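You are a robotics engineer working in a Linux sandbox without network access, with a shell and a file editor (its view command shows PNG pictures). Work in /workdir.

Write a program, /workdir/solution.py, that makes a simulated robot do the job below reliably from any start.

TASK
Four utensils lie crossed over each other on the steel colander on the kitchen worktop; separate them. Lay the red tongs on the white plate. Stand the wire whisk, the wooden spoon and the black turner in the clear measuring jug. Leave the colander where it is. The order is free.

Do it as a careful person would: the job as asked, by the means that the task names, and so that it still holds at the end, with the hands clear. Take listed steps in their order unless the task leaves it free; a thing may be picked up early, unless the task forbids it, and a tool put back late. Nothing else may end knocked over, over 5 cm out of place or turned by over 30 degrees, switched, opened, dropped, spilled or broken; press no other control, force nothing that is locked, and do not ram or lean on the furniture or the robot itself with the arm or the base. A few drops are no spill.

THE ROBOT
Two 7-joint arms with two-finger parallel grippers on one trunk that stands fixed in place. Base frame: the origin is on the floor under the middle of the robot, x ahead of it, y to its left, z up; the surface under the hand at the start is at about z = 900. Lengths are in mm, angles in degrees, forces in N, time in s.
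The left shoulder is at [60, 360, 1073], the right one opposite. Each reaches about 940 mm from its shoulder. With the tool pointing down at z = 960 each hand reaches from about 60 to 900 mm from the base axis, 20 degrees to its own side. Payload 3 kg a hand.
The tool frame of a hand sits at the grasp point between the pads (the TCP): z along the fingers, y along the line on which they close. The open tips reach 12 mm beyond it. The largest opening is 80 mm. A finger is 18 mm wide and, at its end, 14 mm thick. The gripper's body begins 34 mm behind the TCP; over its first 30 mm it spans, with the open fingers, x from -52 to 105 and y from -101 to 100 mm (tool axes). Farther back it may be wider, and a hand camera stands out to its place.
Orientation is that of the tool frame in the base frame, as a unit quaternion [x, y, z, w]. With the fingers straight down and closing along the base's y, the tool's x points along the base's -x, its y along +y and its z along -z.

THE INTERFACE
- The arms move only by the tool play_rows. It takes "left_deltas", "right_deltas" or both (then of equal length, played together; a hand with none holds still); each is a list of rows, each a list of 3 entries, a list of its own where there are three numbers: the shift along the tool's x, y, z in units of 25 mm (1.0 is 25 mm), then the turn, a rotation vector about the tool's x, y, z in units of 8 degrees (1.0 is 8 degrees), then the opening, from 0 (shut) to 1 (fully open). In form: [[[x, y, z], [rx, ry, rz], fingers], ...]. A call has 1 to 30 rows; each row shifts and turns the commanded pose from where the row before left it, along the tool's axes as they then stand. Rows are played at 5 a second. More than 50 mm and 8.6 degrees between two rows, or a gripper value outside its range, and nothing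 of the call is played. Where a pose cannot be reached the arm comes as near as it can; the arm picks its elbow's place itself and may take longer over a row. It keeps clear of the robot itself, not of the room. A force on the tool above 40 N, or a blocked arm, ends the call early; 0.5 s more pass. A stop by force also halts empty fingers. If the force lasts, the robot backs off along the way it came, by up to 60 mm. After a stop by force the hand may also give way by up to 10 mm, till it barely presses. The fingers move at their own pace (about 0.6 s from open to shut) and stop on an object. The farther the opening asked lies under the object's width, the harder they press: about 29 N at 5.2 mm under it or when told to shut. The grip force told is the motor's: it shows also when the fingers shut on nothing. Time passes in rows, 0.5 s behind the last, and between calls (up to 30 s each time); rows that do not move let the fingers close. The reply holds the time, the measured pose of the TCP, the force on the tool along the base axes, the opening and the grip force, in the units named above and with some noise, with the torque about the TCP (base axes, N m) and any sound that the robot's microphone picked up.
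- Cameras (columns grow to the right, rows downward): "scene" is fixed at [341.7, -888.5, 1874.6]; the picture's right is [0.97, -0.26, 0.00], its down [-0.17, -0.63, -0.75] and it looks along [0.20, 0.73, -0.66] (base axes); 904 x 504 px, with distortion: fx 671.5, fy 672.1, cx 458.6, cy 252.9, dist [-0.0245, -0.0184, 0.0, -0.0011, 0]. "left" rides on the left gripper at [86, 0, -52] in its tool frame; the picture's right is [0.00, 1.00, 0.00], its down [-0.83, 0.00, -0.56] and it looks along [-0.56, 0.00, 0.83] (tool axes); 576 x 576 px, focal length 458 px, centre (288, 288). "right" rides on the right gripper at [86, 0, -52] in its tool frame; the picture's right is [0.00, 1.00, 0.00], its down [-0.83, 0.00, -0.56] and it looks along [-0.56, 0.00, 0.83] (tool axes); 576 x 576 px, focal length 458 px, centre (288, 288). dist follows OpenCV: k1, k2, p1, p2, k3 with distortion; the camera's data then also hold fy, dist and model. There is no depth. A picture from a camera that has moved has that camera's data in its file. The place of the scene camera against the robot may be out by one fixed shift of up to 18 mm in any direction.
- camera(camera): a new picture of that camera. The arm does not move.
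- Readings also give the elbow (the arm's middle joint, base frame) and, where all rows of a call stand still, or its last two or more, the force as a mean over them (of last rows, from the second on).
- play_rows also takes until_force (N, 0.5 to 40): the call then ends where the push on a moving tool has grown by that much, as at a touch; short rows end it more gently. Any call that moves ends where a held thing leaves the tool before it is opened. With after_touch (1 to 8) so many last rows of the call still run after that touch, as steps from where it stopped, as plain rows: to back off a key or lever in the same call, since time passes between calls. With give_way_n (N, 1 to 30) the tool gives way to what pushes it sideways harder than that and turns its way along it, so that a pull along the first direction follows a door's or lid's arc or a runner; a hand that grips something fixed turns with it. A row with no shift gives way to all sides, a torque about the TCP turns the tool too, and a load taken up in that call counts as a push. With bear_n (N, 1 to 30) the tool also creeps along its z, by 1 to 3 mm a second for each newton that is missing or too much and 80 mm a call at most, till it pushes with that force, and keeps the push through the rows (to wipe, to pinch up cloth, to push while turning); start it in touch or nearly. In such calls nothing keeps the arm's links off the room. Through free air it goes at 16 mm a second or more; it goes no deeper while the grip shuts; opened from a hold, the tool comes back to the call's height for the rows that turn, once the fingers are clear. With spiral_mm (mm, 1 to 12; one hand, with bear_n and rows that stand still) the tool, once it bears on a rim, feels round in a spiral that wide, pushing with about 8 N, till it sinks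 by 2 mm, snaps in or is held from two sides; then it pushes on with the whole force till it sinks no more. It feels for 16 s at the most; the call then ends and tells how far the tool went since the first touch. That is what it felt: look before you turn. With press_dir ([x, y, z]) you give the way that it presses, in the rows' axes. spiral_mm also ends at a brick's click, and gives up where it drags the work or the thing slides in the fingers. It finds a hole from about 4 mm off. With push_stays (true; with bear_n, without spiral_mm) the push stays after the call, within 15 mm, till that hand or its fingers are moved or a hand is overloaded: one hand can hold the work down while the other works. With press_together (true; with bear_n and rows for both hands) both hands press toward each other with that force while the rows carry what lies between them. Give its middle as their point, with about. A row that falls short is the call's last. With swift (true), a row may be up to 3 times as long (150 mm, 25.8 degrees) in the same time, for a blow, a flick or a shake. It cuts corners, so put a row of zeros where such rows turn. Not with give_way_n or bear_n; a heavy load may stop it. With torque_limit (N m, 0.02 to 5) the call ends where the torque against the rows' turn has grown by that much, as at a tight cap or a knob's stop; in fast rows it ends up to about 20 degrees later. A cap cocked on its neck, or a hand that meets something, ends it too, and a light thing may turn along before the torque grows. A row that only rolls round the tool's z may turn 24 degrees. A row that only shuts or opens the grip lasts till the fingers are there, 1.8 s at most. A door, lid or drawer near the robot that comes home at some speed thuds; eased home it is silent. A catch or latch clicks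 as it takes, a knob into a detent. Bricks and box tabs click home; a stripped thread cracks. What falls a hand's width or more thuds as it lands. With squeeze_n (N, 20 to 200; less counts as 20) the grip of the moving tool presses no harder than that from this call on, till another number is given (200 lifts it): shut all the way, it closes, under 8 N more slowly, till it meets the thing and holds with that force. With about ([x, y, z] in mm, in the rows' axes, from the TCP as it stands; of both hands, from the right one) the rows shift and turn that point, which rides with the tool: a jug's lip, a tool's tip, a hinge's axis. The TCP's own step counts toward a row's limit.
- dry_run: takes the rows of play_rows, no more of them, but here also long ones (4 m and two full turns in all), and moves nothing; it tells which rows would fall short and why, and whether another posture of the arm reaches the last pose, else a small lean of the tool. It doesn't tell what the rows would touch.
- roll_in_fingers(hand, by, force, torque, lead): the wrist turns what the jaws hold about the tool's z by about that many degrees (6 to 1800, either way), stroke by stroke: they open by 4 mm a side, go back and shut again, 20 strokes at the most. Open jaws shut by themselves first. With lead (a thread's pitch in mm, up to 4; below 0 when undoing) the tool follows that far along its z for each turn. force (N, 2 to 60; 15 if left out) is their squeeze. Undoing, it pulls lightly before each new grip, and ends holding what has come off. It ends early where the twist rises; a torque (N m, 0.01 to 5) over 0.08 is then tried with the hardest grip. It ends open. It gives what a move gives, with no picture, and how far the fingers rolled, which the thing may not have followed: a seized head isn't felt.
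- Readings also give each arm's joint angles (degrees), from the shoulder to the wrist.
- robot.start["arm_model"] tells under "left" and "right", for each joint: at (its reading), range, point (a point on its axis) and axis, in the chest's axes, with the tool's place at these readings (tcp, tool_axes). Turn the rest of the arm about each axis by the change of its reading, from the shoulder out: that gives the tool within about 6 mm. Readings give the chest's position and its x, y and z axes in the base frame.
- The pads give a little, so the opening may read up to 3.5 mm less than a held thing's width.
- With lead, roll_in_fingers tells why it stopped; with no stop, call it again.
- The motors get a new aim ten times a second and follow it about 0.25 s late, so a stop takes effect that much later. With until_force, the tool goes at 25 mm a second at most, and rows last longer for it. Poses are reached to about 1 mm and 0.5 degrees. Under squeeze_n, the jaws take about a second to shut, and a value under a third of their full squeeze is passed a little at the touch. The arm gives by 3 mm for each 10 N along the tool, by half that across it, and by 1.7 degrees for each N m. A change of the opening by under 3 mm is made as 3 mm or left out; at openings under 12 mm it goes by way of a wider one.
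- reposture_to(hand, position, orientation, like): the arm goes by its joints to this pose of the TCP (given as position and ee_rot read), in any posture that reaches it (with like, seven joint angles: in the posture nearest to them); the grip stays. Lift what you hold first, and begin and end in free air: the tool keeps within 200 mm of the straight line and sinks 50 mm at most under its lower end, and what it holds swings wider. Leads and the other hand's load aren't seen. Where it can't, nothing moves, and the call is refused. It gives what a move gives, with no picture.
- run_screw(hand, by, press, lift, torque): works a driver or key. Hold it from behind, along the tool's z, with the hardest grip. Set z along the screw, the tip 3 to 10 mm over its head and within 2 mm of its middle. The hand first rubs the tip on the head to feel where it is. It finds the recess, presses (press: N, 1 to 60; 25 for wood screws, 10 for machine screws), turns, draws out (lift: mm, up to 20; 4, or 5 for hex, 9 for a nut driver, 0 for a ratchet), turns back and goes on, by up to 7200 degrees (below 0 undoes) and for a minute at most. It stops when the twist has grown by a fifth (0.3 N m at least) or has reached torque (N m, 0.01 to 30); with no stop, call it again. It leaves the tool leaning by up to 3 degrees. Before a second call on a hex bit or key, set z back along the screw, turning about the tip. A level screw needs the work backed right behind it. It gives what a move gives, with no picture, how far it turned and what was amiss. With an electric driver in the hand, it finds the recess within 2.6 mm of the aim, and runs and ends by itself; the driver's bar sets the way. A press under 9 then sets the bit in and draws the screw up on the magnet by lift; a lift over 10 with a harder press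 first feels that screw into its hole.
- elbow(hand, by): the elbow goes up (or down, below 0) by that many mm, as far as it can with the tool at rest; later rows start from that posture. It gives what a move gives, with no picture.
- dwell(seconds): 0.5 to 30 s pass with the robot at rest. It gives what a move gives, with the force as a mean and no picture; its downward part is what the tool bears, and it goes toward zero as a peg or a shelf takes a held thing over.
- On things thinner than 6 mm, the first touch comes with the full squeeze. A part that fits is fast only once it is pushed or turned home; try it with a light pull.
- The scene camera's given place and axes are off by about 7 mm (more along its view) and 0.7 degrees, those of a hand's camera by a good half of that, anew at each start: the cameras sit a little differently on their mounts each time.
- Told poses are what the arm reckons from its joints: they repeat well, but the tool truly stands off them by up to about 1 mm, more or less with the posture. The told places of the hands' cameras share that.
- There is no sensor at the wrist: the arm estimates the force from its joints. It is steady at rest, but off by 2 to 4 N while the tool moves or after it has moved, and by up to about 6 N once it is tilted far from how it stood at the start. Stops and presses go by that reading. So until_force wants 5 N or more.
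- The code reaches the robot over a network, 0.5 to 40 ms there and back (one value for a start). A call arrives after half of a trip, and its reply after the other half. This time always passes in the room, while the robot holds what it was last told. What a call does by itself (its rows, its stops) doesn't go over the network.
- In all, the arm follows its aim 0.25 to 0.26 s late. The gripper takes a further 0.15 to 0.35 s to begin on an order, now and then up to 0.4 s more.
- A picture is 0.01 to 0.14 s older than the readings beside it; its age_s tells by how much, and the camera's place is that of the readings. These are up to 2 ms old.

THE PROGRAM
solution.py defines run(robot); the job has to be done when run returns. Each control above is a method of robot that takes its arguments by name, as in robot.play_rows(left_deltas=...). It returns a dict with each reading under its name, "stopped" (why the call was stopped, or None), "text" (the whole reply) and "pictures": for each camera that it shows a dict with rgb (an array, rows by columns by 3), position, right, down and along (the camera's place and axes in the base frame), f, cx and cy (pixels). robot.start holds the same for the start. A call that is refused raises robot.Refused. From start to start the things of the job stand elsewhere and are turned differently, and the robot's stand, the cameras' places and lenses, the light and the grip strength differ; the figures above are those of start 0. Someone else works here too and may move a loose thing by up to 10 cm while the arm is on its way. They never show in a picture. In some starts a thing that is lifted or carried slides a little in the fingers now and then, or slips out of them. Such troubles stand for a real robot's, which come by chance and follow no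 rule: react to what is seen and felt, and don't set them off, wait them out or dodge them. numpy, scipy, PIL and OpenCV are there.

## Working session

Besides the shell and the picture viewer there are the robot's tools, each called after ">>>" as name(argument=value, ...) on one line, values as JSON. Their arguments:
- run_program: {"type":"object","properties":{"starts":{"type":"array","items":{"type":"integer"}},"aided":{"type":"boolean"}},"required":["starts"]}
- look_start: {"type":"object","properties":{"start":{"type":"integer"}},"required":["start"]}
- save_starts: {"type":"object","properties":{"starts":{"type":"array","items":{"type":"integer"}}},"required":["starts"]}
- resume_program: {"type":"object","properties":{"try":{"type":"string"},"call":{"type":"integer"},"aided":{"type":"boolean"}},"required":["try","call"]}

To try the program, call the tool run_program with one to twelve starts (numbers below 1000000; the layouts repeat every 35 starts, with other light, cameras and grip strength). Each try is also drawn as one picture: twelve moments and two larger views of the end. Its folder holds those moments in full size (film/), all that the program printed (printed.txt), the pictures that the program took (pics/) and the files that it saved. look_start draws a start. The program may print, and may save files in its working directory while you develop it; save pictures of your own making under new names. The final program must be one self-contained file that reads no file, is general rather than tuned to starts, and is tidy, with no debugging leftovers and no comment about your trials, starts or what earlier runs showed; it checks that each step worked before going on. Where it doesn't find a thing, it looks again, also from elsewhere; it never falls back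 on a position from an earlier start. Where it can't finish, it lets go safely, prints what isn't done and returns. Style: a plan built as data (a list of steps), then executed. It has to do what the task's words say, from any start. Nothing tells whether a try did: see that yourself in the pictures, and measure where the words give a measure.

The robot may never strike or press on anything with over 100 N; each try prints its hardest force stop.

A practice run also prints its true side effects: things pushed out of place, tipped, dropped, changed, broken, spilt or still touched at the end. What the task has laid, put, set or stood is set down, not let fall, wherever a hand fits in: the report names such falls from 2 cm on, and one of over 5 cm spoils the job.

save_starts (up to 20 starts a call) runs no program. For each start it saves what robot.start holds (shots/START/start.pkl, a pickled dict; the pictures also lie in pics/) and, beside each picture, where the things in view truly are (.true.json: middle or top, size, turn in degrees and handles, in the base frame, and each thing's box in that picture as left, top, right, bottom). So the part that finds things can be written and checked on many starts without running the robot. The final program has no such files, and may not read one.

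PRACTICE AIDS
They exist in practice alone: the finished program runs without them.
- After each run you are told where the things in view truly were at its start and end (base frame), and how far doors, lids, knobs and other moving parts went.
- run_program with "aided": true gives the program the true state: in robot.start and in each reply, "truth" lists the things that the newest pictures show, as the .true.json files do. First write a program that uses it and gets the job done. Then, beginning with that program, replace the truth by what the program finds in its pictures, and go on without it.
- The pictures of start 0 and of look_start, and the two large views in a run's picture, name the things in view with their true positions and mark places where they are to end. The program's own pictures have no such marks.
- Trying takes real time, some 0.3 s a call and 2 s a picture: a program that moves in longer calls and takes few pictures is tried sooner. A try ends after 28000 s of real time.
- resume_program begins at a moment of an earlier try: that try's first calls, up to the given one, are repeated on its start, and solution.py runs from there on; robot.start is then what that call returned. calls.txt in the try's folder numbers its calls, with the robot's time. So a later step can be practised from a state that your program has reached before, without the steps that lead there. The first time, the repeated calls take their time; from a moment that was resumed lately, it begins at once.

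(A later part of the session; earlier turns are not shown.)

>>> run_program(starts=[1037,1008,1009,1010,1011,1012,1013,1014])

```text
start 1037: the program ran to its end; ended at 715 s after 371 calls; force stops 0; side effects: none; picture: runs/027_start1037/film.png
truly, at the start (base frame, mm): tongs middle [891.0, 16.0, 1048.0], turned 180.0 degrees; dinner plate middle [630.0, 145.0, 912.0], turned -90.0 degrees; whisk middle [888.0, -98.0, 1044.0], turned -169.0 degrees; measuring jug middle [595.0, -150.0, 972.0], turned -122.0 degrees; wooden spoon middle [837.0, -9.0, 1032.0], turned -90.0 degrees; turner middle [926.0, -10.0, 1032.0], turned -91.0 degrees; colander middle [886.0, -9.0, 962.0], turned -90.0 degrees; hood light switch middle [775.0, -380.0, 1395.0], turned to 7.0 degrees (shut -7.0, open 7.0); fridge door middle [463.0, 635.0, 1317.0], turned to 0.0 degrees (shut 0.0, open 82.0)
truly, at the end (base frame, mm): tongs middle [650.0, 146.0, 939.0], turned -50.0 degrees; dinner plate middle [630.0, 145.0, 912.0], turned -90.0 degrees; whisk middle [587.0, -159.0, 1036.0], turned -95.0 degrees; measuring jug middle [596.0, -150.0, 972.0], turned -121.0 degrees; wooden spoon middle [608.0, -98.0, 1029.0], turned 82.0 degrees; turner middle [636.0, -82.0, 1036.0], turned 78.0 degrees; colander middle [889.0, -7.0, 962.0], turned -94.0 degrees; hood light switch middle [775.0, -380.0, 1395.0], turned to 7.0 degrees (shut -7.0, open 7.0); microwave door middle [772.0, 36.0, 1542.0], turned to 0.0 degrees (shut 0.0, open 100.0)
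truly, parts that move: hood light switch turns from -7 (shut) to 7 (open) degrees: 7 at the start, 7 to 7 on the way, 7 at the end; fridge door turns from 0 (shut) to 82 (open) degrees: 0 at the start, 0 to 0 on the way, 0 at the end; microwave door turns from 0 (shut) to 100 (open) degrees: 0 at the start, 0 to 0 on the way, 0 at the end; top kitchen drawer slides from 0 (shut) to 410 (open) mm: 0 at the start, 0 to 0 on the way, 0 at the end; oven function knob turns from 0 (shut) to 120 (open) degrees: 0 at the start, 0 to 0 on the way, 0 at the end; back left hob knob turns from 0 (shut) to 240 (open) degrees: 0 at the start, 0 to 0 on the way, 0 at the end; front left hob knob turns from 0 (shut) to 240 (open) degrees: 0 at the start, 0 to 0 on the way, 0 at the end; oven temperature knob turns from 0 (shut) to 250 (open) degrees: 0 at the start, 0 to 0 on the way, 0 at the end
Trouble in survey: the colander is not in sight.
Planning anew: in the jug, the whisk would bar the way to the turner.
Planning anew: the whisk does not lie as it seemed to.
Planning anew: the whisk was laid down for a new grasp.
All four utensils are in place.

start 1008: the program ran to its end; ended at 566 s after 311 calls; force stops 0; side effects: none; picture: runs/027_start1008/film.png
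truly, at the start (base frame, mm): tongs middle [847.0, -233.0, 1048.0], turned -91.0 degrees; dinner plate middle [680.0, 145.0, 912.0], turned -90.0 degrees; whisk middle [941.0, -238.0, 1049.0], turned -93.0 degrees; measuring jug middle [624.0, -266.0, 972.0], turned -166.0 degrees; wooden spoon middle [871.0, -289.0, 1032.0], turned -1.0 degrees; turner middle [874.0, -199.0, 1032.0], turned -2.0 degrees; colander middle [872.0, -238.0, 962.0], turned -1.0 degrees; microwave timer dial middle [794.0, -188.0, 1500.0], turned to 0.0 degrees (shut 0.0, open 300.0); microwave door middle [822.0, 36.0, 1542.0], turned to 0.0 degrees (shut 0.0, open 100.0); microwave power dial middle [794.0, -188.0, 1590.0], turned to 180.0 degrees (shut 0.0, open 180.0)
truly, at the end (base frame, mm): tongs middle [695.0, 151.0, 936.0], turned -48.0 degrees; dinner plate middle [680.0, 145.0, 912.0], turned -90.0 degrees; whisk middle [639.0, -299.0, 1030.0], turned -131.0 degrees; measuring jug middle [625.0, -264.0, 972.0], turned -167.0 degrees; wooden spoon middle [657.0, -225.0, 1030.0], turned 50.0 degrees; turner middle [701.0, -247.0, 1034.0], turned -2.0 degrees; colander middle [872.0, -238.0, 962.0], turned -1.0 degrees; microwave door middle [822.0, 36.0, 1542.0], turned to 0.0 degrees (shut 0.0, open 100.0); microwave timer dial middle [794.0, -188.0, 1500.0], turned to 0.0 degrees (shut 0.0, open 300.0); microwave power dial middle [794.0, -188.0, 1590.0], turned to 180.0 degrees (shut 0.0, open 180.0); front left hob knob middle [523.0, -385.0, 815.0], turned to 0.0 degrees (shut 0.0, open 240.0)
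truly, parts that move: microwave timer dial turns from 0 (shut) to 300 (open) degrees: 0 at the start, 0 to 0 on the way, 0 at the end; microwave door turns from 0 (shut) to 100 (open) degrees: 0 at the start, 0 to 0 on the way, 0 at the end; microwave power dial turns from 0 (shut) to 180 (open) degrees: 180 at the start, 180 to 180 on the way, 180 at the end; front left hob knob turns from 0 (shut) to 240 (open) degrees: 0 at the start, 0 to 0 on the way, 0 at the end; back left hob knob turns from 0 (shut) to 240 (open) degrees: 0 at the start, 0 to 0 on the way, 0 at the end; oven function knob turns from 0 (shut) to 120 (open) degrees: 0 at the start, 0 to 0 on the way, 0 at the end; top kitchen drawer slides from 0 (shut) to 410 (open) mm: 0 at the start, 0 to 0 on the way, 0 at the end; oven temperature knob turns from 0 (shut) to 250 (open) degrees: 0 at the start, 0 to 0 on the way, 0 at the end
Planning anew: the spoon was laid down for a new grasp.
Trouble in lift: the spoon slipped out of the fingers.
All four utensils are in place.

start 1009: the program ran to its end; ended at 999 s after 495 calls; force stops 0; side effects: none; picture: runs/027_start1009/film.png
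truly, at the start (base frame, mm): tongs middle [871.0, -135.0, 1048.0], turned -82.0 degrees; dinner plate middle [597.0, 173.0, 912.0], turned 71.0 degrees; whisk middle [984.0, -120.0, 1044.0], turned -71.0 degrees; measuring jug middle [597.0, -62.0, 972.0], turned 2.0 degrees; wooden spoon middle [904.0, -185.0, 1032.0], turned 8.0 degrees; turner middle [892.0, -97.0, 1032.0], turned 8.0 degrees; colander middle [897.0, -136.0, 962.0], turned 8.0 degrees; microwave timer dial middle [744.0, -188.0, 1500.0], turned to 0.0 degrees (shut 0.0, open 300.0); microwave power dial middle [744.0, -188.0, 1590.0], turned to 180.0 degrees (shut 0.0, open 180.0); microwave door middle [772.0, 36.0, 1542.0], turned to 0.0 degrees (shut 0.0, open 100.0)
truly, at the end (base frame, mm): tongs middle [614.0, 184.0, 939.0], turned -19.0 degrees; dinner plate middle [597.0, 173.0, 912.0], turned 71.0 degrees; whisk middle [593.0, -41.0, 1034.0], turned 66.0 degrees; measuring jug middle [596.0, -62.0, 972.0], turned 2.0 degrees; wooden spoon middle [567.0, -101.0, 1031.0], turned -134.0 degrees; turner middle [517.0, -67.0, 1036.0], turned -157.0 degrees; colander middle [897.0, -136.0, 962.0], turned 8.0 degrees; microwave door middle [772.0, 36.0, 1542.0], turned to 0.0 degrees (shut 0.0, open 100.0); microwave timer dial middle [744.0, -188.0, 1500.0], turned to 0.0 degrees (shut 0.0, open 300.0); microwave power dial middle [744.0, -188.0, 1590.0], turned to 180.0 degrees (shut 0.0, open 180.0)
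truly, parts that move: microwave timer dial turns from 0 (shut) to 300 (open) degrees: 0 at the start, 0 to 0 on the way, 0 at the end; microwave power dial turns from 0 (shut) to 180 (open) degrees: 180 at the start, 180 to 180 on the way, 180 at the end; microwave door turns from 0 (shut) to 100 (open) degrees: 0 at the start, 0 to 0 on the way, 0 at the end; top kitchen drawer slides from 0 (shut) to 410 (open) mm: 0 at the start, 0 to 0 on the way, 0 at the end; middle kitchen drawer slides from 0 (shut) to 410 (open) mm: 0 at the start, 0 to 0 on the way, 0 at the end; hood light switch turns from -7 (shut) to 7 (open) degrees: 7 at the start, 7 to 7 on the way, 7 at the end; front left hob knob turns from 0 (shut) to 240 (open) degrees: 0 at the start, 0 to 0 on the way, 0 at the end; oven function knob turns from 0 (shut) to 120 (open) degrees: 0 at the start, 0 to 0 on the way, 0 at the end
Planning anew: it is hard to reach the whisk.
Planning anew: the spoon was laid down for a new grasp.
Trouble in put: the turner slipped out of the fingers.
Trouble in lift: the turner slipped out of the fingers.
Trouble in put: the right elbow went another way than planned.
Planning anew: the turner was laid down for a new grasp.
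All four utensils are in place.

start 1010: the program ran to its end; ended at 902 s after 423 calls; force stops 0; side effects: none; picture: runs/027_start1010/film.png
truly, at the start (base frame, mm): tongs middle [846.0, -135.0, 1048.0], turned -83.0 degrees; dinner plate middle [680.0, 145.0, 912.0], turned -90.0 degrees; whisk middle [959.0, -123.0, 1043.0], turned -74.0 degrees; measuring jug middle [624.0, -265.0, 972.0], turned -90.0 degrees; wooden spoon middle [878.0, -186.0, 1032.0], turned 7.0 degrees; turner middle [868.0, -98.0, 1032.0], turned 6.0 degrees; colander middle [872.0, -137.0, 962.0], turned 7.0 degrees
truly, at the end (base frame, mm): tongs middle [684.0, 133.0, 939.0], turned -60.0 degrees; dinner plate middle [680.0, 145.0, 912.0], turned -90.0 degrees; whisk middle [624.0, -281.0, 1031.0], turned -97.0 degrees; measuring jug middle [624.0, -264.0, 972.0], turned -90.0 degrees; wooden spoon middle [967.0, -325.0, 908.0], turned 82.0 degrees; turner middle [671.0, -218.0, 1040.0], turned 17.0 degrees; colander middle [872.0, -138.0, 962.0], turned 7.0 degrees
truly, parts that move: front left hob knob turns from 0 (shut) to 240 (open) degrees: 0 at the start, 0 to 0 on the way, 0 at the end; back left hob knob turns from 0 (shut) to 240 (open) degrees: 0 at the start, 0 to 0 on the way, 0 at the end; oven function knob turns from 0 (shut) to 120 (open) degrees: 0 at the start, 0 to 0 on the way, 0 at the end; top kitchen drawer slides from 0 (shut) to 410 (open) mm: 0 at the start, 0 to 0 on the way, 0 at the end; middle kitchen drawer slides from 0 (shut) to 410 (open) mm: 0 at the start, 0 to 0 on the way, 0 at the end; hood light switch turns from -7 (shut) to 7 (open) degrees: 7 at the start, 7 to 7 on the way, 7 at the end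; oven temperature knob turns from 0 (shut) to 250 (open) degrees: 0 at the start, 0 to 0 on the way, 0 at the end
Planning anew: it is hard to reach the whisk.
Planning anew: it is hard to reach the spoon.
Planning anew: the turner was laid down for a new grasp.
Planning anew: it is hard to reach the spoon.
Planning anew: the turner does not lie as it seemed to.
Trouble in lift: the turner slipped out of the fingers.
Planning anew: it is hard to reach the spoon.
Planning anew: it is hard to reach the spoon.
Trouble in choose_route: no hand can take the spoon now.
Trouble in choose_route: no hand can take the spoon now.
Trouble in choose_route: no hand can take the spoon now.
Trouble in choose_route: no hand can take the spoon now.
Trouble in choose_route: no hand can take the spoon now.
Trouble in choose_route: no hand can take the spoon now.
Not done: spoon to the jug

start 1011: the program ran to its end; ended at 435 s after 235 calls; force stops 0; side effects: none; picture: runs/027_start1011/film.png
truly, at the start (base frame, mm): tongs middle [735.0, -85.0, 1048.0], turned -90.0 degrees; dinner plate middle [707.0, 159.0, 912.0], turned 178.0 degrees; whisk middle [849.0, -87.0, 1044.0], turned -79.0 degrees; measuring jug middle [624.0, -265.0, 972.0], turned -90.0 degrees; wooden spoon middle [760.0, -140.0, 1032.0], turned 0.0 degrees; turner middle [761.0, -51.0, 1032.0], turned 0.0 degrees; colander middle [760.0, -90.0, 962.0], turned 0.0 degrees; microwave timer dial middle [794.0, -189.0, 1500.0], turned to 0.0 degrees (shut 0.0, open 300.0)
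truly, at the end (base frame, mm): tongs middle [705.0, 142.0, 939.0], turned -140.0 degrees; dinner plate middle [707.0, 159.0, 912.0], turned 178.0 degrees; whisk middle [620.0, -280.0, 1030.0], turned -99.0 degrees; measuring jug middle [624.0, -265.0, 972.0], turned -90.0 degrees; wooden spoon middle [627.0, -207.0, 1027.0], turned 80.0 degrees; turner middle [577.0, -282.0, 1042.0], turned -123.0 degrees; colander middle [760.0, -90.0, 962.0], turned 0.0 degrees; microwave timer dial middle [794.0, -189.0, 1500.0], turned to 0.0 degrees (shut 0.0, open 300.0); microwave door middle [822.0, 36.0, 1542.0], turned to 0.0 degrees (shut 0.0, open 100.0); front left hob knob middle [523.0, -385.0, 815.0], turned to 0.0 degrees (shut 0.0, open 240.0)
truly, parts that move: microwave timer dial turns from 0 (shut) to 300 (open) degrees: 0 at the start, 0 to 0 on the way, 0 at the end; front left hob knob turns from 0 (shut) to 240 (open) degrees: 0 at the start, 0 to 0 on the way, 0 at the end; back left hob knob turns from 0 (shut) to 240 (open) degrees: 0 at the start, 0 to 0 on the way, 0 at the end; oven function knob turns from 0 (shut) to 120 (open) degrees: 0 at the start, 0 to 0 on the way, 0 at the end; microwave door turns from 0 (shut) to 100 (open) degrees: 0 at the start, 0 to 0 on the way, 0 at the end; top kitchen drawer slides from 0 (shut) to 410 (open) mm: 0 at the start, 0 to 0 on the way, 0 at the end; fridge door turns from 0 (shut) to 82 (open) degrees: 0 at the start, 0 to 0 on the way, 0 at the end; middle kitchen drawer slides from 0 (shut) to 410 (open) mm: 0 at the start, 0 to 0 on the way, 0 at the end
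All four utensils are in place.

start 1012: the program ran to its end; ended at 644 s after 320 calls; force stops 0; side effects: none; picture: runs/027_start1012/film.png
truly, at the start (base frame, mm): tongs middle [735.0, -35.0, 1048.0], turned -90.0 degrees; dinner plate middle [680.0, 195.0, 912.0], turned -90.0 degrees; whisk middle [849.0, -37.0, 1044.0], turned -79.0 degrees; measuring jug middle [688.0, -231.0, 972.0], turned 177.0 degrees; wooden spoon middle [760.0, -89.0, 1032.0], turned 0.0 degrees; turner middle [761.0, 0.0, 1032.0], turned 0.0 degrees; colander middle [760.0, -40.0, 962.0], turned 0.0 degrees
truly, at the end (base frame, mm): tongs middle [693.0, 204.0, 939.0], turned -21.0 degrees; dinner plate middle [680.0, 195.0, 912.0], turned -90.0 degrees; whisk middle [702.0, -266.0, 1027.0], turned -93.0 degrees; measuring jug middle [688.0, -230.0, 972.0], turned 176.0 degrees; wooden spoon middle [668.0, -260.0, 1037.0], turned -110.0 degrees; turner middle [731.0, -178.0, 1043.0], turned 85.0 degrees; colander middle [760.0, -40.0, 962.0], turned 0.0 degrees; front left hob knob middle [523.0, -335.0, 815.0], turned to 0.0 degrees (shut 0.0, open 240.0)
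truly, parts that move: front left hob knob turns from 0 (shut) to 240 (open) degrees: 0 at the start, 0 to 0 on the way, 0 at the end; back left hob knob turns from 0 (shut) to 240 (open) degrees: 0 at the start, 0 to 0 on the way, 0 at the end; oven function knob turns from 0 (shut) to 120 (open) degrees: 0 at the start, 0 to 0 on the way, 0 at the end; top kitchen drawer slides from 0 (shut) to 410 (open) mm: 0 at the start, 0 to 0 on the way, 0 at the end; middle kitchen drawer slides from 0 (shut) to 410 (open) mm: 0 at the start, 0 to 0 on the way, 0 at the end; microwave door turns from 0 (shut) to 100 (open) degrees: 0 at the start, 0 to 0 on the way, 0 at the end; hood light switch turns from -7 (shut) to 7 (open) degrees: 7 at the start, 7 to 7 on the way, 7 at the end; oven temperature knob turns from 0 (shut) to 250 (open) degrees: 0 at the start, 0 to 0 on the way, 0 at the end
Planning anew: the turner was laid down for a new grasp.
Planning anew: the turner does not lie as it seemed to.
All four utensils are in place.

start 1013: the program ran to its end; ended at 824 s after 341 calls; force stops 1, the hardest at 40 N; side effects: none; picture: runs/027_start1013/film.png
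truly, at the start (base frame, mm): tongs middle [746.0, -23.0, 1048.0], turned -105.0 degrees; dinner plate middle [717.0, 316.0, 912.0], turned -50.0 degrees; whisk middle [837.0, -50.0, 1049.0], turned -107.0 degrees; measuring jug middle [460.0, -62.0, 972.0], turned 87.0 degrees; wooden spoon middle [756.0, -82.0, 1032.0], turned -15.0 degrees; turner middle [780.0, 4.0, 1032.0], turned -15.0 degrees; colander middle [769.0, -34.0, 962.0], turned -15.0 degrees; microwave door middle [672.0, 186.0, 1542.0], turned to 0.0 degrees (shut 0.0, open 100.0); microwave turntable middle [818.0, 178.0, 1459.0], turned to 0.0 degrees (shut 0.0, open 90.0); microwave timer dial middle [644.0, -38.0, 1500.0], turned to 0.0 degrees (shut 0.0, open 300.0); microwave power dial middle [644.0, -38.0, 1590.0], turned to 180.0 degrees (shut 0.0, open 180.0)
truly, at the end (base frame, mm): tongs middle [731.0, 324.0, 936.0], turned -29.0 degrees; dinner plate middle [717.0, 316.0, 912.0], turned -50.0 degrees; whisk middle [463.0, -112.0, 1026.0], turned -98.0 degrees; measuring jug middle [460.0, -63.0, 972.0], turned 87.0 degrees; wooden spoon middle [464.0, -36.0, 1031.0], turned 102.0 degrees; turner middle [422.0, -38.0, 1044.0], turned 109.0 degrees; colander middle [769.0, -34.0, 962.0], turned -15.0 degrees; microwave timer dial middle [644.0, -38.0, 1500.0], turned to 0.0 degrees (shut 0.0, open 300.0); microwave power dial middle [644.0, -38.0, 1590.0], turned to 180.0 degrees (shut 0.0, open 180.0); microwave door middle [672.0, 186.0, 1542.0], turned to 0.0 degrees (shut 0.0, open 100.0)
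truly, parts that move: microwave door turns from 0 (shut) to 100 (open) degrees: 0 at the start, 0 to 0 on the way, 0 at the end; microwave turntable turns from 0 (shut) to 90 (open) degrees: 0 at the start, 0 to 0 on the way, 0 at the end; microwave timer dial turns from 0 (shut) to 300 (open) degrees: 0 at the start, 0 to 0 on the way, 0 at the end; microwave power dial turns from 0 (shut) to 180 (open) degrees: 180 at the start, 180 to 180 on the way, 180 at the end; front left hob knob turns from 0 (shut) to 240 (open) degrees: 0 at the start, 0 to 0 on the way, 0 at the end; back left hob knob turns from 0 (shut) to 240 (open) degrees: 0 at the start, 0 to 0 on the way, 0 at the end; oven function knob turns from 0 (shut) to 120 (open) degrees: 0 at the start, 0 to 0 on the way, 0 at the end; oven temperature knob turns from 0 (shut) to 250 (open) degrees: 0 at the start, 0 to 0 on the way, 0 at the end
Trouble in approach: the right arm was stopped: stopped (right hand): the force on the tool passed its limit at 40 N (the readings are from after the stop); the commanded pose is now the measured one.
All four utensils are in place.

start 1014: the program ran to its end; ended at 2807 s after 1561 calls; force stops 0; side effects: none; picture: runs/027_start1014/film.png
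truly, at the start (base frame, mm): tongs middle [877.0, -140.0, 1048.0], turned 6.0 degrees; dinner plate middle [730.0, 195.0, 912.0], turned -90.0 degrees; whisk middle [867.0, -26.0, 1044.0], turned 17.0 degrees; measuring jug middle [674.0, -215.0, 972.0], turned -90.0 degrees; wooden spoon middle [928.0, -109.0, 1032.0], turned 96.0 degrees; turner middle [840.0, -117.0, 1032.0], turned 95.0 degrees; colander middle [879.0, -114.0, 962.0], turned 96.0 degrees; microwave timer dial middle [844.0, -138.0, 1500.0], turned to 0.0 degrees (shut 0.0, open 300.0)
truly, at the end (base frame, mm): tongs middle [730.0, 211.0, 936.0], turned 30.0 degrees; dinner plate middle [730.0, 195.0, 912.0], turned -90.0 degrees; whisk middle [665.0, -227.0, 1029.0], turned -97.0 degrees; measuring jug middle [674.0, -214.0, 972.0], turned -90.0 degrees; wooden spoon middle [779.0, -565.0, 908.0], turned 140.0 degrees; turner middle [674.0, -137.0, 1034.0], turned 75.0 degrees; colander middle [879.0, -114.0, 962.0], turned 95.0 degrees; oven temperature knob middle [572.0, -588.0, 818.0], turned to 0.0 degrees (shut 0.0, open 250.0); microwave timer dial middle [844.0, -138.0, 1500.0], turned to 0.0 degrees (shut 0.0, open 300.0); top kitchen drawer middle [795.0, 35.0, 774.0], slid to 0.0 (shut 0.0, open 410.0); microwave door middle [872.0, 86.0, 1542.0], turned to 0.0 degrees (shut 0.0, open 100.0); oven function knob middle [572.0, -458.0, 818.0], turned to 0.0 degrees (shut 0.0, open 120.0)
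truly, parts that move: microwave timer dial turns from 0 (shut) to 300 (open) degrees: 0 at the start, 0 to 0 on the way, 0 at the end; front left hob knob turns from 0 (shut) to 240 (open) degrees: 0 at the start, 0 to 0 on the way, 0 at the end; back left hob knob turns from 0 (shut) to 240 (open) degrees: 0 at the start, 0 to 0 on the way, 0 at the end; oven function knob turns from 0 (shut) to 120 (open) degrees: 0 at the start, 0 to 0 on the way, 0 at the end; microwave door turns from 0 (shut) to 100 (open) degrees: 0 at the start, 0 to 0 on the way, 0 at the end; top kitchen drawer slides from 0 (shut) to 410 (open) mm: 0 at the start, 0 to 0 on the way, 0 at the end; fridge door turns from 0 (shut) to 82 (open) degrees: 0 at the start, 0 to 0 on the way, 0 at the end; middle kitchen drawer slides from 0 (shut) to 410 (open) mm: 0 at the start, 0 to 0 on the way, 0 at the end
Planning anew: the whisk was laid down for a new grasp.
Planning anew: it is hard to reach the spoon.
Planning anew: the spoon was laid down for a new grasp.
Planning anew: the spoon was laid down for a new grasp.
Planning anew: the spoon was laid down for a new grasp.
Planning anew: the spoon does not lie as it seemed to.
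Planning anew: the spoon was laid down for a new grasp.
Planning anew: the spoon was laid down for a new grasp.
Planning anew: the spoon was laid down for a new grasp.
Planning anew: the spoon was laid down for a new grasp.
Planning anew: the spoon was laid down for a new grasp.
Planning anew: the spoon was laid down for a new grasp.
Planning anew: the spoon was laid down for a new grasp.
Planning anew: the spoon was laid down for a new grasp.
Planning anew: the spoon was laid down for a new grasp.
Planning anew: the spoon was laid down for a new grasp.
Planning anew: the spoon was laid down for a new grasp.
Planning anew: the spoon was laid down for a new grasp.
Planning anew: the spoon was laid down for a new grasp.
Planning anew: the spoon was laid down for a new grasp.
Planning anew: the spoon was laid down for a new grasp.
Planning anew: the spoon was laid down for a new grasp.
Planning anew: the spoon was laid down for a new grasp.
Planning anew: the spoon was laid down for a new grasp.
Planning anew: the spoon was laid down for a new grasp.
Planning anew: the spoon was laid down for a new grasp.
Planning anew: the spoon was laid down for a new grasp.
Planning anew: the spoon was laid down for a new grasp.
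Planning anew: the spoon was laid down for a new grasp.
Planning anew: the spoon was laid down for a new grasp.
Planning anew: the spoon was laid down for a new grasp.
Planning anew: the spoon was laid down for a new grasp.
Planning anew: the spoon was laid down for a new grasp.
Planning anew: the spoon was laid down for a new grasp.
Planning anew: the spoon was laid down for a new grasp.
Planning anew: the spoon was laid down for a new grasp.
Planning anew: the spoon was laid down for a new grasp.
Planning anew: the spoon was laid down for a new grasp.
Planning anew: the spoon was laid down for a new grasp.
Not done: spoon to the jug
```

```bash
cd /workdir; ls runs/027_start1010 runs/027_start1010/film; ls runs/027_start1010/pics | wc -l; head -50 runs/027_start1010/calls.txt; cat dev/spy.py
```

```text
runs/027_start1010:
calls.txt
film
film.png
pics
printed.txt
solution.py

runs/027_start1010/film:
00_0s.png
01_67s.png
02_105s.png
03_167s.png
04_277s.png
05_390s.png
06_491s.png
07_575s.png
08_650s.png
09_687s.png
10_808s.png
11_902s.png
336
1 0.8 s camera
2 0.9 s camera
3 1.0 s camera
4 10.4 s reposture_to
5 12.2 s reposture_to
6 13.8 s reposture_to
7 13.8 s camera
8 13.8 s camera
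9 15.2 s reposture_to
10 16.4 s reposture_to
11 17.6 s reposture_to
12 17.6 s camera
13 48.7 s play_rows
14 50.9 s reposture_to
15 52.7 s reposture_to
16 54.3 s reposture_to
17 55.6 s reposture_to
18 55.6 s camera
19 55.7 s camera
20 55.8 s camera
21 59.7 s play_rows
22 61.7 s play_rows
23 64.6 s play_rows
24 66.3 s play_rows
25 67.4 s play_rows
26 67.4 s camera
27 67.5 s camera
28 67.6 s camera
29 73.2 s reposture_to
30 74.7 s reposture_to
31 77.8 s reposture_to
32 79.0 s reposture_to
33 80.1 s reposture_to
34 81.1 s reposture_to
35 82.1 s reposture_to
36 83.0 s reposture_to
37 83.0 s camera
38 83.1 s camera
39 83.2 s camera
40 87.5 s play_rows
41 89.2 s play_rows
42 89.2 s camera
43 89.2 s camera
44 89.3 s camera
45 93.7 s play_rows
46 95.6 s play_rows
47 97.4 s play_rows
48 99.3 s play_rows
49 99.3 s camera
50 99.4 s camera
import sys, time, pickle, json, copy
exec(open('/workdir/dev/truth.py').read())
np.set_printoptions(precision=0, suppress=True, linewidth=170)
SHORT = {**NAMES, 'colander': 'colander', 'measuring jug': 'jug', 'dinner plate': 'plate'}
LOG = open('log.txt', 'w')
def log(*a): print(*a, file=LOG, flush=True)
def tl(r):
    t = r.get('truth') or []
    return {x['name']: x for x in (t if isinstance(t, list) else t['things']) if x['name'] in SHORT}
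def desc(v):
    g = inverse(v.grasp.in_hand); z = g[:3, 2]
    return f"{v.hand[0]}{g[0,3]:.0f}p{np.degrees(np.arcsin(z[0])):.0f}r{np.degrees(np.arctan2(z[1],-z[2])):.0f}{'s%d' % v.grasp.skew if v.grasp.skew else ''}:{v.cost:.1f}"

class Spy:
    """Wraps the robot: logs calls and what the truth says has moved."""
    def __init__(self, robot):
        self._r, self.start, self.Refused = robot, robot.start, robot.Refused
        self.T, self.shown, self.n, self.job, self.now, self.inhand = tl(robot.start), {}, 0, None, robot.start, None
        self.shown = dict(self.T)
    def __getattr__(self, name):
        def call(**kw):
            self.n += 1
            try: r = getattr(self._r, name)(**kw)
            except self.Refused as e:
                log(f'  #{self.n} REFUSED', e, kw.get('hand'), np.array(kw.get('like', [])), *[np.array(self.now[h + '_joint angles']) for h in HANDS]); raise
            if 'left_position' in r: self.now = r
            if r.get('stopped'): log(f'  #{self.n} STOPPED', r['stopped'])
            if 'microphone' in r['text'] or 'sound' in r['text']: log(f'  #{self.n} SOUND', [l for l in r['text'].split('\n') if 'sound' in l or 'microphone' in l])
            self.fresh = tl(r); self.T.update(self.fresh)
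            held = self.job and self.job.held
            for k, t in self.fresh.items():
                if SHORT[k] == held:
                    h = self.job.route.place.hand
                    tool = pose(self.now[h + '_position'], Rotation.from_quat(self.now[h + '_ee_rot']).as_matrix())
                    p = apply(inverse(tool), np.array([t['handles'][0], t['centre']]))
                    if self.inhand is None or np.abs(p - self.inhand).max() > 3:
                        log(f'  #{self.n} t{self.now["time"]:.0f} inhand {held}', p.ravel(), 'w', self.now[h + '_grip_width']); self.inhand = p
                    self.shown[k] = t
                elif k not in self.shown or np.abs(np.subtract(t['centre'], self.shown[k]['centre'])).max() > 2.5:
                    log(f'  #{self.n} t{self.now["time"]:.0f} {name} moved {SHORT[k]}', self.shown.get(k, {}).get('centre'), '->', t['centre'], 'z', t['foot_top_z'], 'yaw', t['yaw'],
                        'tcp', *[np.array(self.now[h + '_position']) for h in HANDS]); self.shown[k] = t
            if not held: self.inhand = None
            return r
        return call


MARK = {'whisk': 61, 'spoon': 90, 'turner': 58, 'tongs': 129}
EVENTS, FOUND, NPIC = [], {}, [0]
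def shape_name(shape): return next((n for n, s in SHAPES.items() if s is shape), next((n for n, s in HELD_SHAPES.items() if s is shape), 'pads'))
_find, _view, _add = Match.find, View.__init__, Eyes.add_views
def find(self, *a, **k):
    f = _find(self, *a, **k); FOUND.setdefault(shape_name(self.shape), []).append(f); return f
Match.find = find
def add_views(self, cameras=CAMERAS):
    _add(self, cameras)
    for v in self.views[-len(cameras):]: v.index = NPIC[0]; NPIC[0] += 1
Eyes.add_views = add_views
def err(n, at, tr):
    if n in VESSELS:
        dy = (np.degrees(np.arctan2(*(inverse(tr) @ at)[[1, 0], 0])) + 90) % (360 if n == 'jug' else 180) - 90
        return np.linalg.norm((at - tr)[:3, 3]), 0 if n == 'plate' else dy
    L = UTENSILS[n].length; o = {'tongs': 6, 'whisk': 4}.get(n, 0)
    return tuple(np.linalg.norm(on_axis(at, 0, L) - on_axis(tr, o, L + o), axis=1))
def spy_eyes(method):
    inner = getattr(Eyes, method)
    def outer(self, *a, **k):
        spy = self.rig.robot; FOUND.clear(); before = dict(self.layout.things); t0 = time.process_time()
        out = inner(self, *a, **k)
        est = dict(self.layout.things); truth = fill(Layout(), spy.T, pose, turn).things
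        if method == 'find_in_hand': est[a[1]] = self.rig.tool(a[0]) @ out[0]
        EVENTS.append(dict(method=method, args=a, kw=k, call=spy.n, before=before, est=est, truth=truth, kitchen=self.layout.kitchen, mounts=dict(self.rig.mounts), seen=set(self.seen), missed=set(self.missed),
                           found={n: [(f.at, f.score, f.shown, f.quality) for f in F] for n, F in FOUND.items()}, held=spy.job and spy.job.held,
                           views=[(v.name, v.index, v.camera, v.robot) for v in self.views], now={k: v for k, v in self.rig.now.items() if k not in ('pictures', 'truth', 'arm_model')}))
        row = []
        for n in (a[1],) if method == 'find_in_hand' else LOOKING_ORDER:
            if n in FOUND or method == 'adjust':
                e = '' if n not in truth or n not in est else ' e%.0f,%.0f' % err(n, est[n], truth[n])
                m = moved_by(n, before[n], est[n]) if n in before and n in est else 0
                row.append(n[:2] + ('!' if n in self.missed else '' if n in self.seen or method == 'find_in_hand' else '?') + (' NONE' if n not in est else e) + (f' m{m:.0f}' if m > 4 else '') + ' q' + '>'.join(f'{f.quality*100:.0f}/{f.shown:.1f}' for f in FOUND.get(n, [])))
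        if method == 'find_in_hand': row.append('shift%s%s' % ('' if out[1] else ' UNSURE', ' h%.0f ' % np.linalg.norm(on_axis(est[a[1]], MARK[a[1]]) - on_axis(truth.get(a[1], pose()), MARK[a[1]] + 4 * (a[1] == 'whisk')))) + '%s' % (on_axis(out[0], 0, UTENSILS[a[1]].length) - on_axis(a[2], 0, UTENSILS[a[1]].length)).ravel())
        log(f'    E{len(EVENTS)-1} {method[:3]} v{len(self.views)} t{time.process_time()-t0:.0f}', '|'.join(row))
        return out
    setattr(Eyes, method, outer)
for m in ('update', 'adjust', 'follow_all', 'find_in_hand'): spy_eyes(m)
def moved_by(name, old, new):
    stations = (0, UTENSILS[name].length) if name in UTENSILS else (0,)
    return np.linalg.norm(on_axis(new, *stations) - on_axis(old, *stations), axis=1).max()
def spy_job(name):
    inner = getattr(Job, name)
    def outer(self, *a, **k):
        spy = self.rig.robot; spy.job = self; t0 = time.process_time()
        log(f'#{spy.n} t{spy.now["time"]:.0f} {name}', *a)
        STATES.append(dict(step=name, args=a, call=spy.n, layout=copy.deepcopy(self.layout), route=copy.deepcopy(self.route and replace(self.route, places=replace(self.route.places, poses=None, cost=None, rises=None))),
                           now={k: v for k, v in self.rig.now.items() if k not in ('pictures', 'truth', 'arm_model')}, mounts=dict(self.rig.mounts), held=self.held, in_hand=self.in_hand))
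        try: return inner(self, *a, **k)
        except Trouble as e: log('  TROUBLE' if type(e) is Trouble else '  CHANGE', e); raise
        finally:
            if name in ('choose_route', 'choose_place', 'choose_slide') and self.route: log('  route', desc(self.route.pick), self.route.places.where, f'{self.route.place.cost:.1f} cpu {time.process_time()-t0:.0f}', self.route.place.rise)
            if name == 'lift': log('  width', self.rig.width(self.route.pick.hand), 'of', self.route.pick.grasp.width)
    setattr(Job, name, outer)
STATES = []
for m in ('find_vessels', 'survey', 'choose_route', 'choose_slide', 'approach', 'grip', 'slide', 'lift', 'put', 'inspect', 'choose_place'): spy_job(m)
plain_run = run
def run(robot):
    pickle.dump({k: v for k, v in robot.start.items()}, open('start.pkl', 'wb'))
    t0 = time.time()
    try: plain_run(Spy(robot))
    finally:
        log('real', round(time.time() - t0), 'cpu', round(time.process_time()))
        def plain(x):
            if hasattr(x, '__dataclass_fields__'): return {'_type': type(x).__name__, **{k: plain(v) for k, v in vars(x).items()}}
            return {k: plain(v) for k, v in x.items()} if type(x) is dict else [plain(v) for v in x] if type(x) is list else x
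        for e in EVENTS: e['args'] = [list(a) if isinstance(a, dict) else a for a in e['args']]
        pickle.dump(plain(dict(events=EVENTS, states=STATES)), open('trace.pkl', 'wb'))
```

View /workdir/runs/027_start1010/film.png

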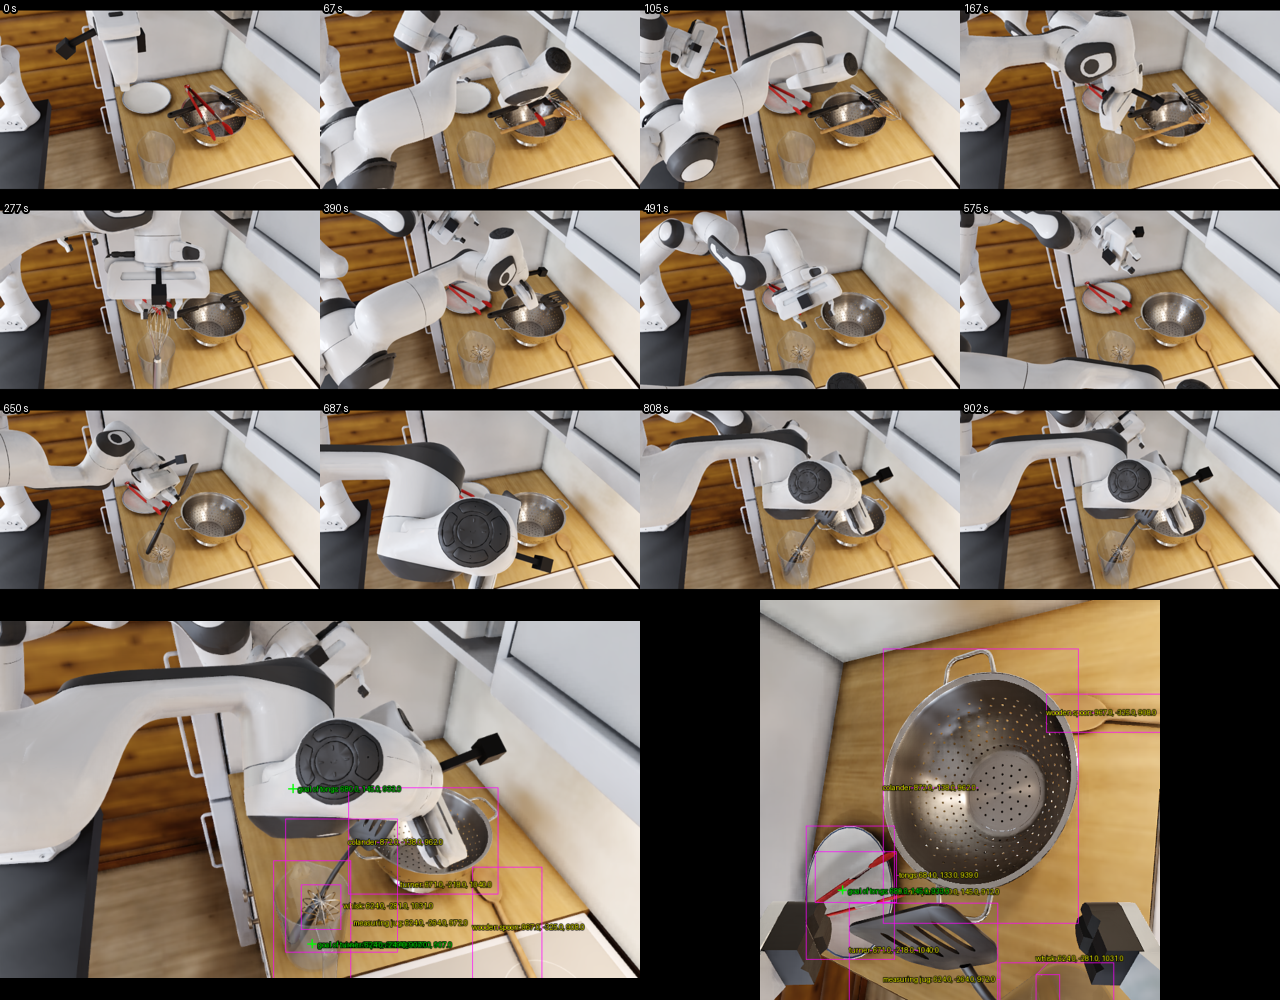

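View /workdir/runs/027_start1014/film.png

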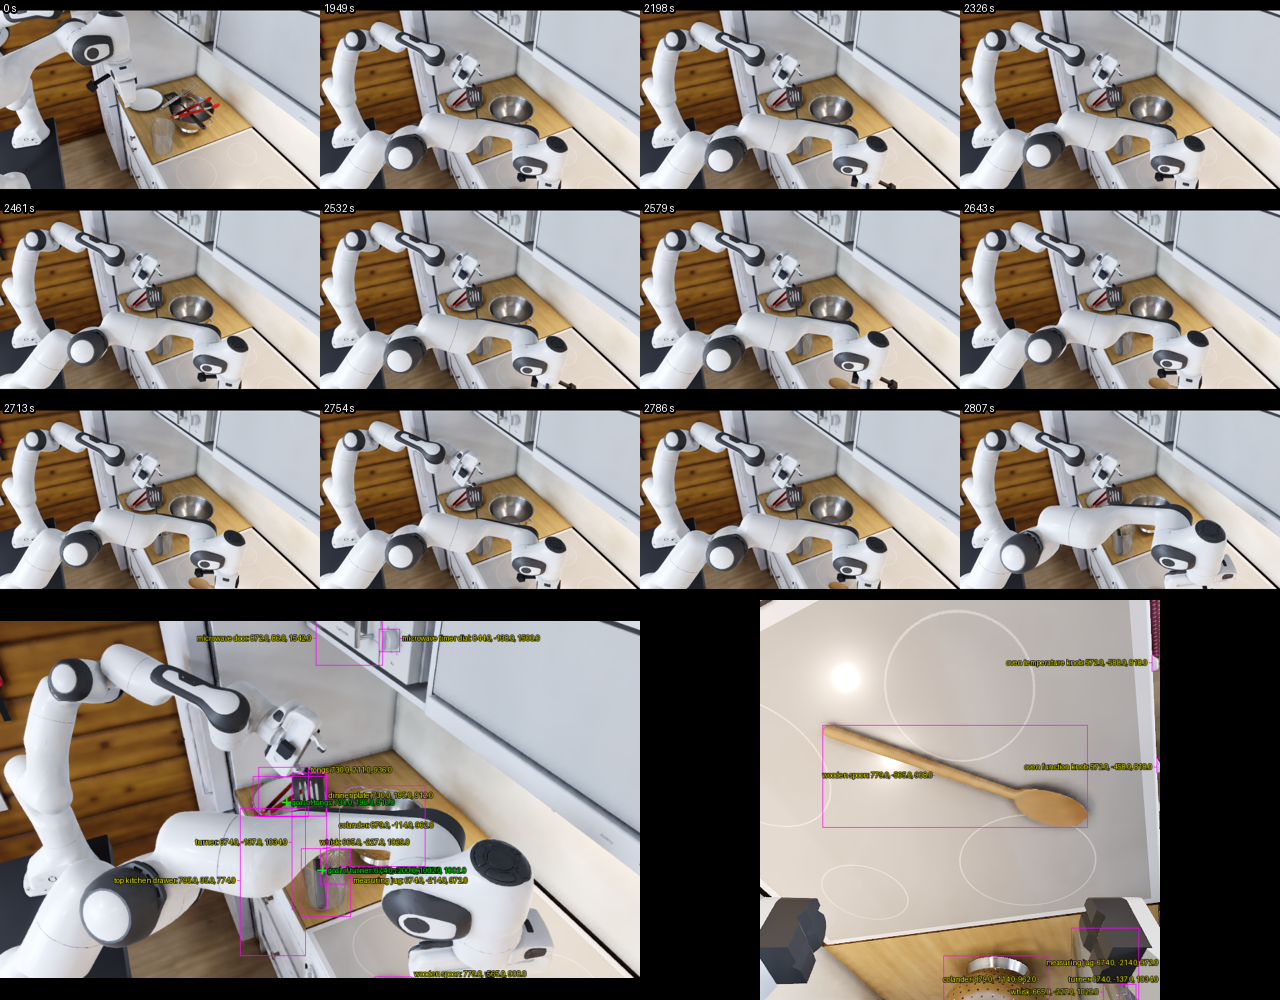

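```bash
cd /workdir; cat runs/027_start1010/printed.txt | head -5; awk '$2>140 && $2<290' runs/027_start1010/calls.txt | awk '{printf "%s:%s:%s ", $1,$2,substr($4,1,3)}'; echo; ls runs/027_start1010/pics | grep png | sed -n 30,90p | tr '\n' ' '; cat runs/027_start1010/pics/$(ls runs/027_start1010/pics | grep json | sed -n 40p); sed -n 420,600p src/p8_job.py
```

```text
Planning anew: it is hard to reach the whisk.
Planning anew: it is hard to reach the spoon.
Planning anew: the turner was laid down for a new grasp.
Planning anew: it is hard to reach the spoon.
Planning anew: the turner does not lie as it seemed to.
68:142.5:pla 69:144.6:pla 70:146.1:pla 71:147.0:pla 72:149.5:pla 73:150.5:pla 74:151.6:pla 75:153.5:pla 76:153.6:cam 77:153.6:cam 78:153.7:cam 79:157.8:cam 80:157.9:cam 81:158.0:cam 82:161.0:pla 83:162.6:rep 84:163.9:rep 85:165.7:rep 86:167.4:rep 87:167.4:cam 88:167.5:cam 89:169.3:rep 90:170.8:rep 91:170.8:cam 92:201.8:pla 93:204.5:rep 94:207.0:rep 95:209.1:rep 96:210.5:rep 97:211.6:rep 98:212.4:rep 99:213.2:rep 100:213.3:cam 101:213.3:cam 102:213.4:cam 103:217.3:pla 104:219.5:pla 105:221.3:pla 106:223.0:pla 107:223.8:pla 108:223.8:cam 109:223.9:cam 110:224.0:cam 111:226.8:rep 112:228.6:rep 113:228.6:cam 114:233.4:pla 115:233.4:cam 116:233.5:cam 117:233.5:cam 118:244.6:rep 119:245.5:rep 120:247.1:rep 121:248.6:rep 122:250.2:rep 123:267.4:rep 124:268.7:rep 125:270.3:rep 126:271.3:rep 127:273.1:rep 128:274.3:rep 129:275.5:rep 130:277.2:rep 131:277.2:cam 132:277.3:cam 133:277.4:cam 134:280.4:rep 135:282.5:rep 136:284.6:rep 137:284.6:cam 
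081_scene.png 091_left.png 092_right.png 093_scene.png 094_left.png 095_right.png 096_scene.png 103_left.png 104_right.png 107_right.png 118_left.png 119_right.png 120_scene.png 126_left.png 127_right.png 128_scene.png 131_left.png 133_left.png 134_right.png 135_scene.png 151_left.png 152_right.png 153_scene.png 157_left.png 167_left.png 168_right.png 169_scene.png 172_left.png 175_left.png 176_right.png 177_scene.png 181_left.png 184_left.png 185_right.png 186_scene.png 191_left.png 194_left.png 195_right.png 196_scene.png 199_left.png 200_right.png 201_scene.png 211_left.png 212_right.png 213_scene.png 219_left.png 220_right.png 221_scene.png 237_left.png 238_right.png 239_scene.png 242_left.png 243_right.png 244_scene.png 249_left.png 250_right.png 251_scene.png 255_left.png 256_right.png 257_scene.png 270_left.png {"position": [661.2, -45.8, 1282.8], "right": [-0.5114, 0.1371, -0.8484], "down": [0.2009, 0.9789, 0.0371], "along": [0.8355, -0.1514, -0.5282], "f": 458.1, "cx": 288.0, "cy": 288.0, "age_s": 0.095}        self.look(*GOALS)
        if name not in self.eyes.seen or (where in VESSELS and not self.is_done(name)):
            raise Trouble(f"the {name} is not seen at the {where}")
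        if where not in VESSELS:
            raise Change(f"the {name} was laid down for a new grasp")

    def let_go(self):
        """If nothing better can be done with a held utensil: lower it till it touches something, and open."""
        if self.held:
            hand = self.route.pick.hand
            tool = self.rig.tool(hand)
            self.rig.glide(hand, shifted(tool, (TOP - tool[2, 3]) * UP), until_force=TOUCH)
            self.release(self.rig.tool(hand) @ self.in_hand)

    def withdraw(self):
        """Take any hand that is still close to something away from it."""
        for hand in HANDS if "colander" in self.layout.things else ():
            if full_gap(self.rig.arms[hand], self.rig.joints(hand), surroundings(self.layout), self.load(hand)) < 20:
                self.watch(hand, self.outline("colander"), slope_liking(60))

    # ------------------------------------------------------------------ the state of the job

    def is_at_goal(self, name, at):
        end, middle = on_axis(at, 0, UTENSILS[name].length / 2) - self.place_of(GOALS[name])[:3, 3]
        if GOALS[name] == "plate":
            return np.hypot(*middle[:2]) < 0.55 * PLATE_RADIUS and middle[2] < PLATE_RIM + 35
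        return np.hypot(*end[:2]) < JUG_MOUTH and end[2] < JUG_FLOOR + 45 and angle_between(at[:3, 0], UP) < 45

    def is_done(self, name):
        things = self.layout.things
        return name in things and GOALS[name] in things and self.is_at_goal(name, things[name])

    def left_to_do(self):
        return [name for name in GOALS if not self.is_done(name)]

    def must_wait(self, name):
        return not all(map(self.is_done, self.bars.get(name, ())))

    def is_parked(self, name):
        return self.must_wait(name) and self.detours[name] > 0

    def lies_under(self, name, other):
        """Whether lifting the one utensil would lift the other."""
        things = self.layout.things
        if name == other or name not in things or other not in things:
            return False
        own, others = (placed(UTENSILS[n].balls, things[n]) for n in (name, other))
        above, below = ((ball_gap(own[:, :3] + height * UP, others) - own[:, 3]).min() for height in (18, -18))
        return above < min(0, below)

    def lying_on(self, name):
        return [other for other in self.left_to_do() if self.lies_under(name, other)]

    def bearer_of(self, name):
        """The utensil under this one that is best slid to bring it nearer, if there is any.  It must bear no other."""
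        under = [other for other in self.left_to_do() if other not in self.slid and self.lying_on(other) == [name]]
        return min(under, default=None, key=lambda other: remoteness(crossing(other, name, self.layout), self.rig.arms))


# ---------------------------------------------------------------------------------- the plan

ROUNDS = 40                 # how often a plan may be made
PATIENCE = 6                # how often one utensil, or the survey, may fail


@dataclass
class Step:
    action: str             # a method of Job
    name: str = None        # the utensil that it deals with


FRESH_START = [Step("back_off"), Step("find_vessels")]
ENDING = [Step("back_off"), Step("let_go"), Step("withdraw")]


def build_plan(job):
    """The steps still to do.  Utensils on top come first; those that gave trouble or would be in the way wait.

    If only one that is hard to reach is free, it is first brought nearer on the utensil under it.
    """
    if job.held:
        steps = FRESH_START + [Step(action, job.held) for action in ("choose_place", "put", "inspect")]
        return steps if job.failures[job.held] + job.failures[None] <= PATIENCE else ENDING
    if job.in_doubt:
        return FRESH_START + [Step("survey")] if job.failures[None] < PATIENCE else []
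    given_up = [name for name in job.left_to_do() if job.failures[name] >= PATIENCE]
    waiting = [name for name in job.left_to_do()
               if not any(name == other or job.lies_under(name, other) for other in given_up)]
    plan = []
    while waiting:
        covered = [name for name in waiting if any(job.lies_under(name, other) for other in waiting)]
        name = min(waiting, key=lambda n: (n in covered, job.is_parked(n), n in job.too_far, job.must_wait(n),
                                           job.failures[n]))
        waiting.remove(name)
        if not plan and name in job.too_far and (bearer := job.bearer_of(name)):
            plan += [Step(action, bearer) for action in ("choose_slide", "approach", "grip", "slide")]
            plan += FRESH_START + [Step("survey")]
        plan += [Step(action, name) for action in ("choose_route", "approach", "grip", "lift", "put", "inspect")]
    return plan


def execute(job, plan):
    """Do the steps in order, till one does not work."""
    for step in plan:
        try:
            getattr(job, step.action)(*filter(None, [step.name]))
        except Change as change:
            print(f"Planning anew: {change}.")
            return
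        except (Trouble, job.rig.robot.Refused) as trouble:
            print(f"Trouble in {step.action}: {trouble}.")
            job.failures[step.name] += 1
            job.in_doubt = True
            return


def run(robot):
    job = Job(robot)
    for _ in range(ROUNDS):
        plan = build_plan(job)
        if not plan:
            break
        execute(job, plan)
    for step in ENDING:
        execute(job, [step])
    left = [f"{name} to the {GOALS[name]}" for name in job.left_to_do()]
    print("Not done: " + ", ".join(left) if left else "All four utensils are in place.")
```

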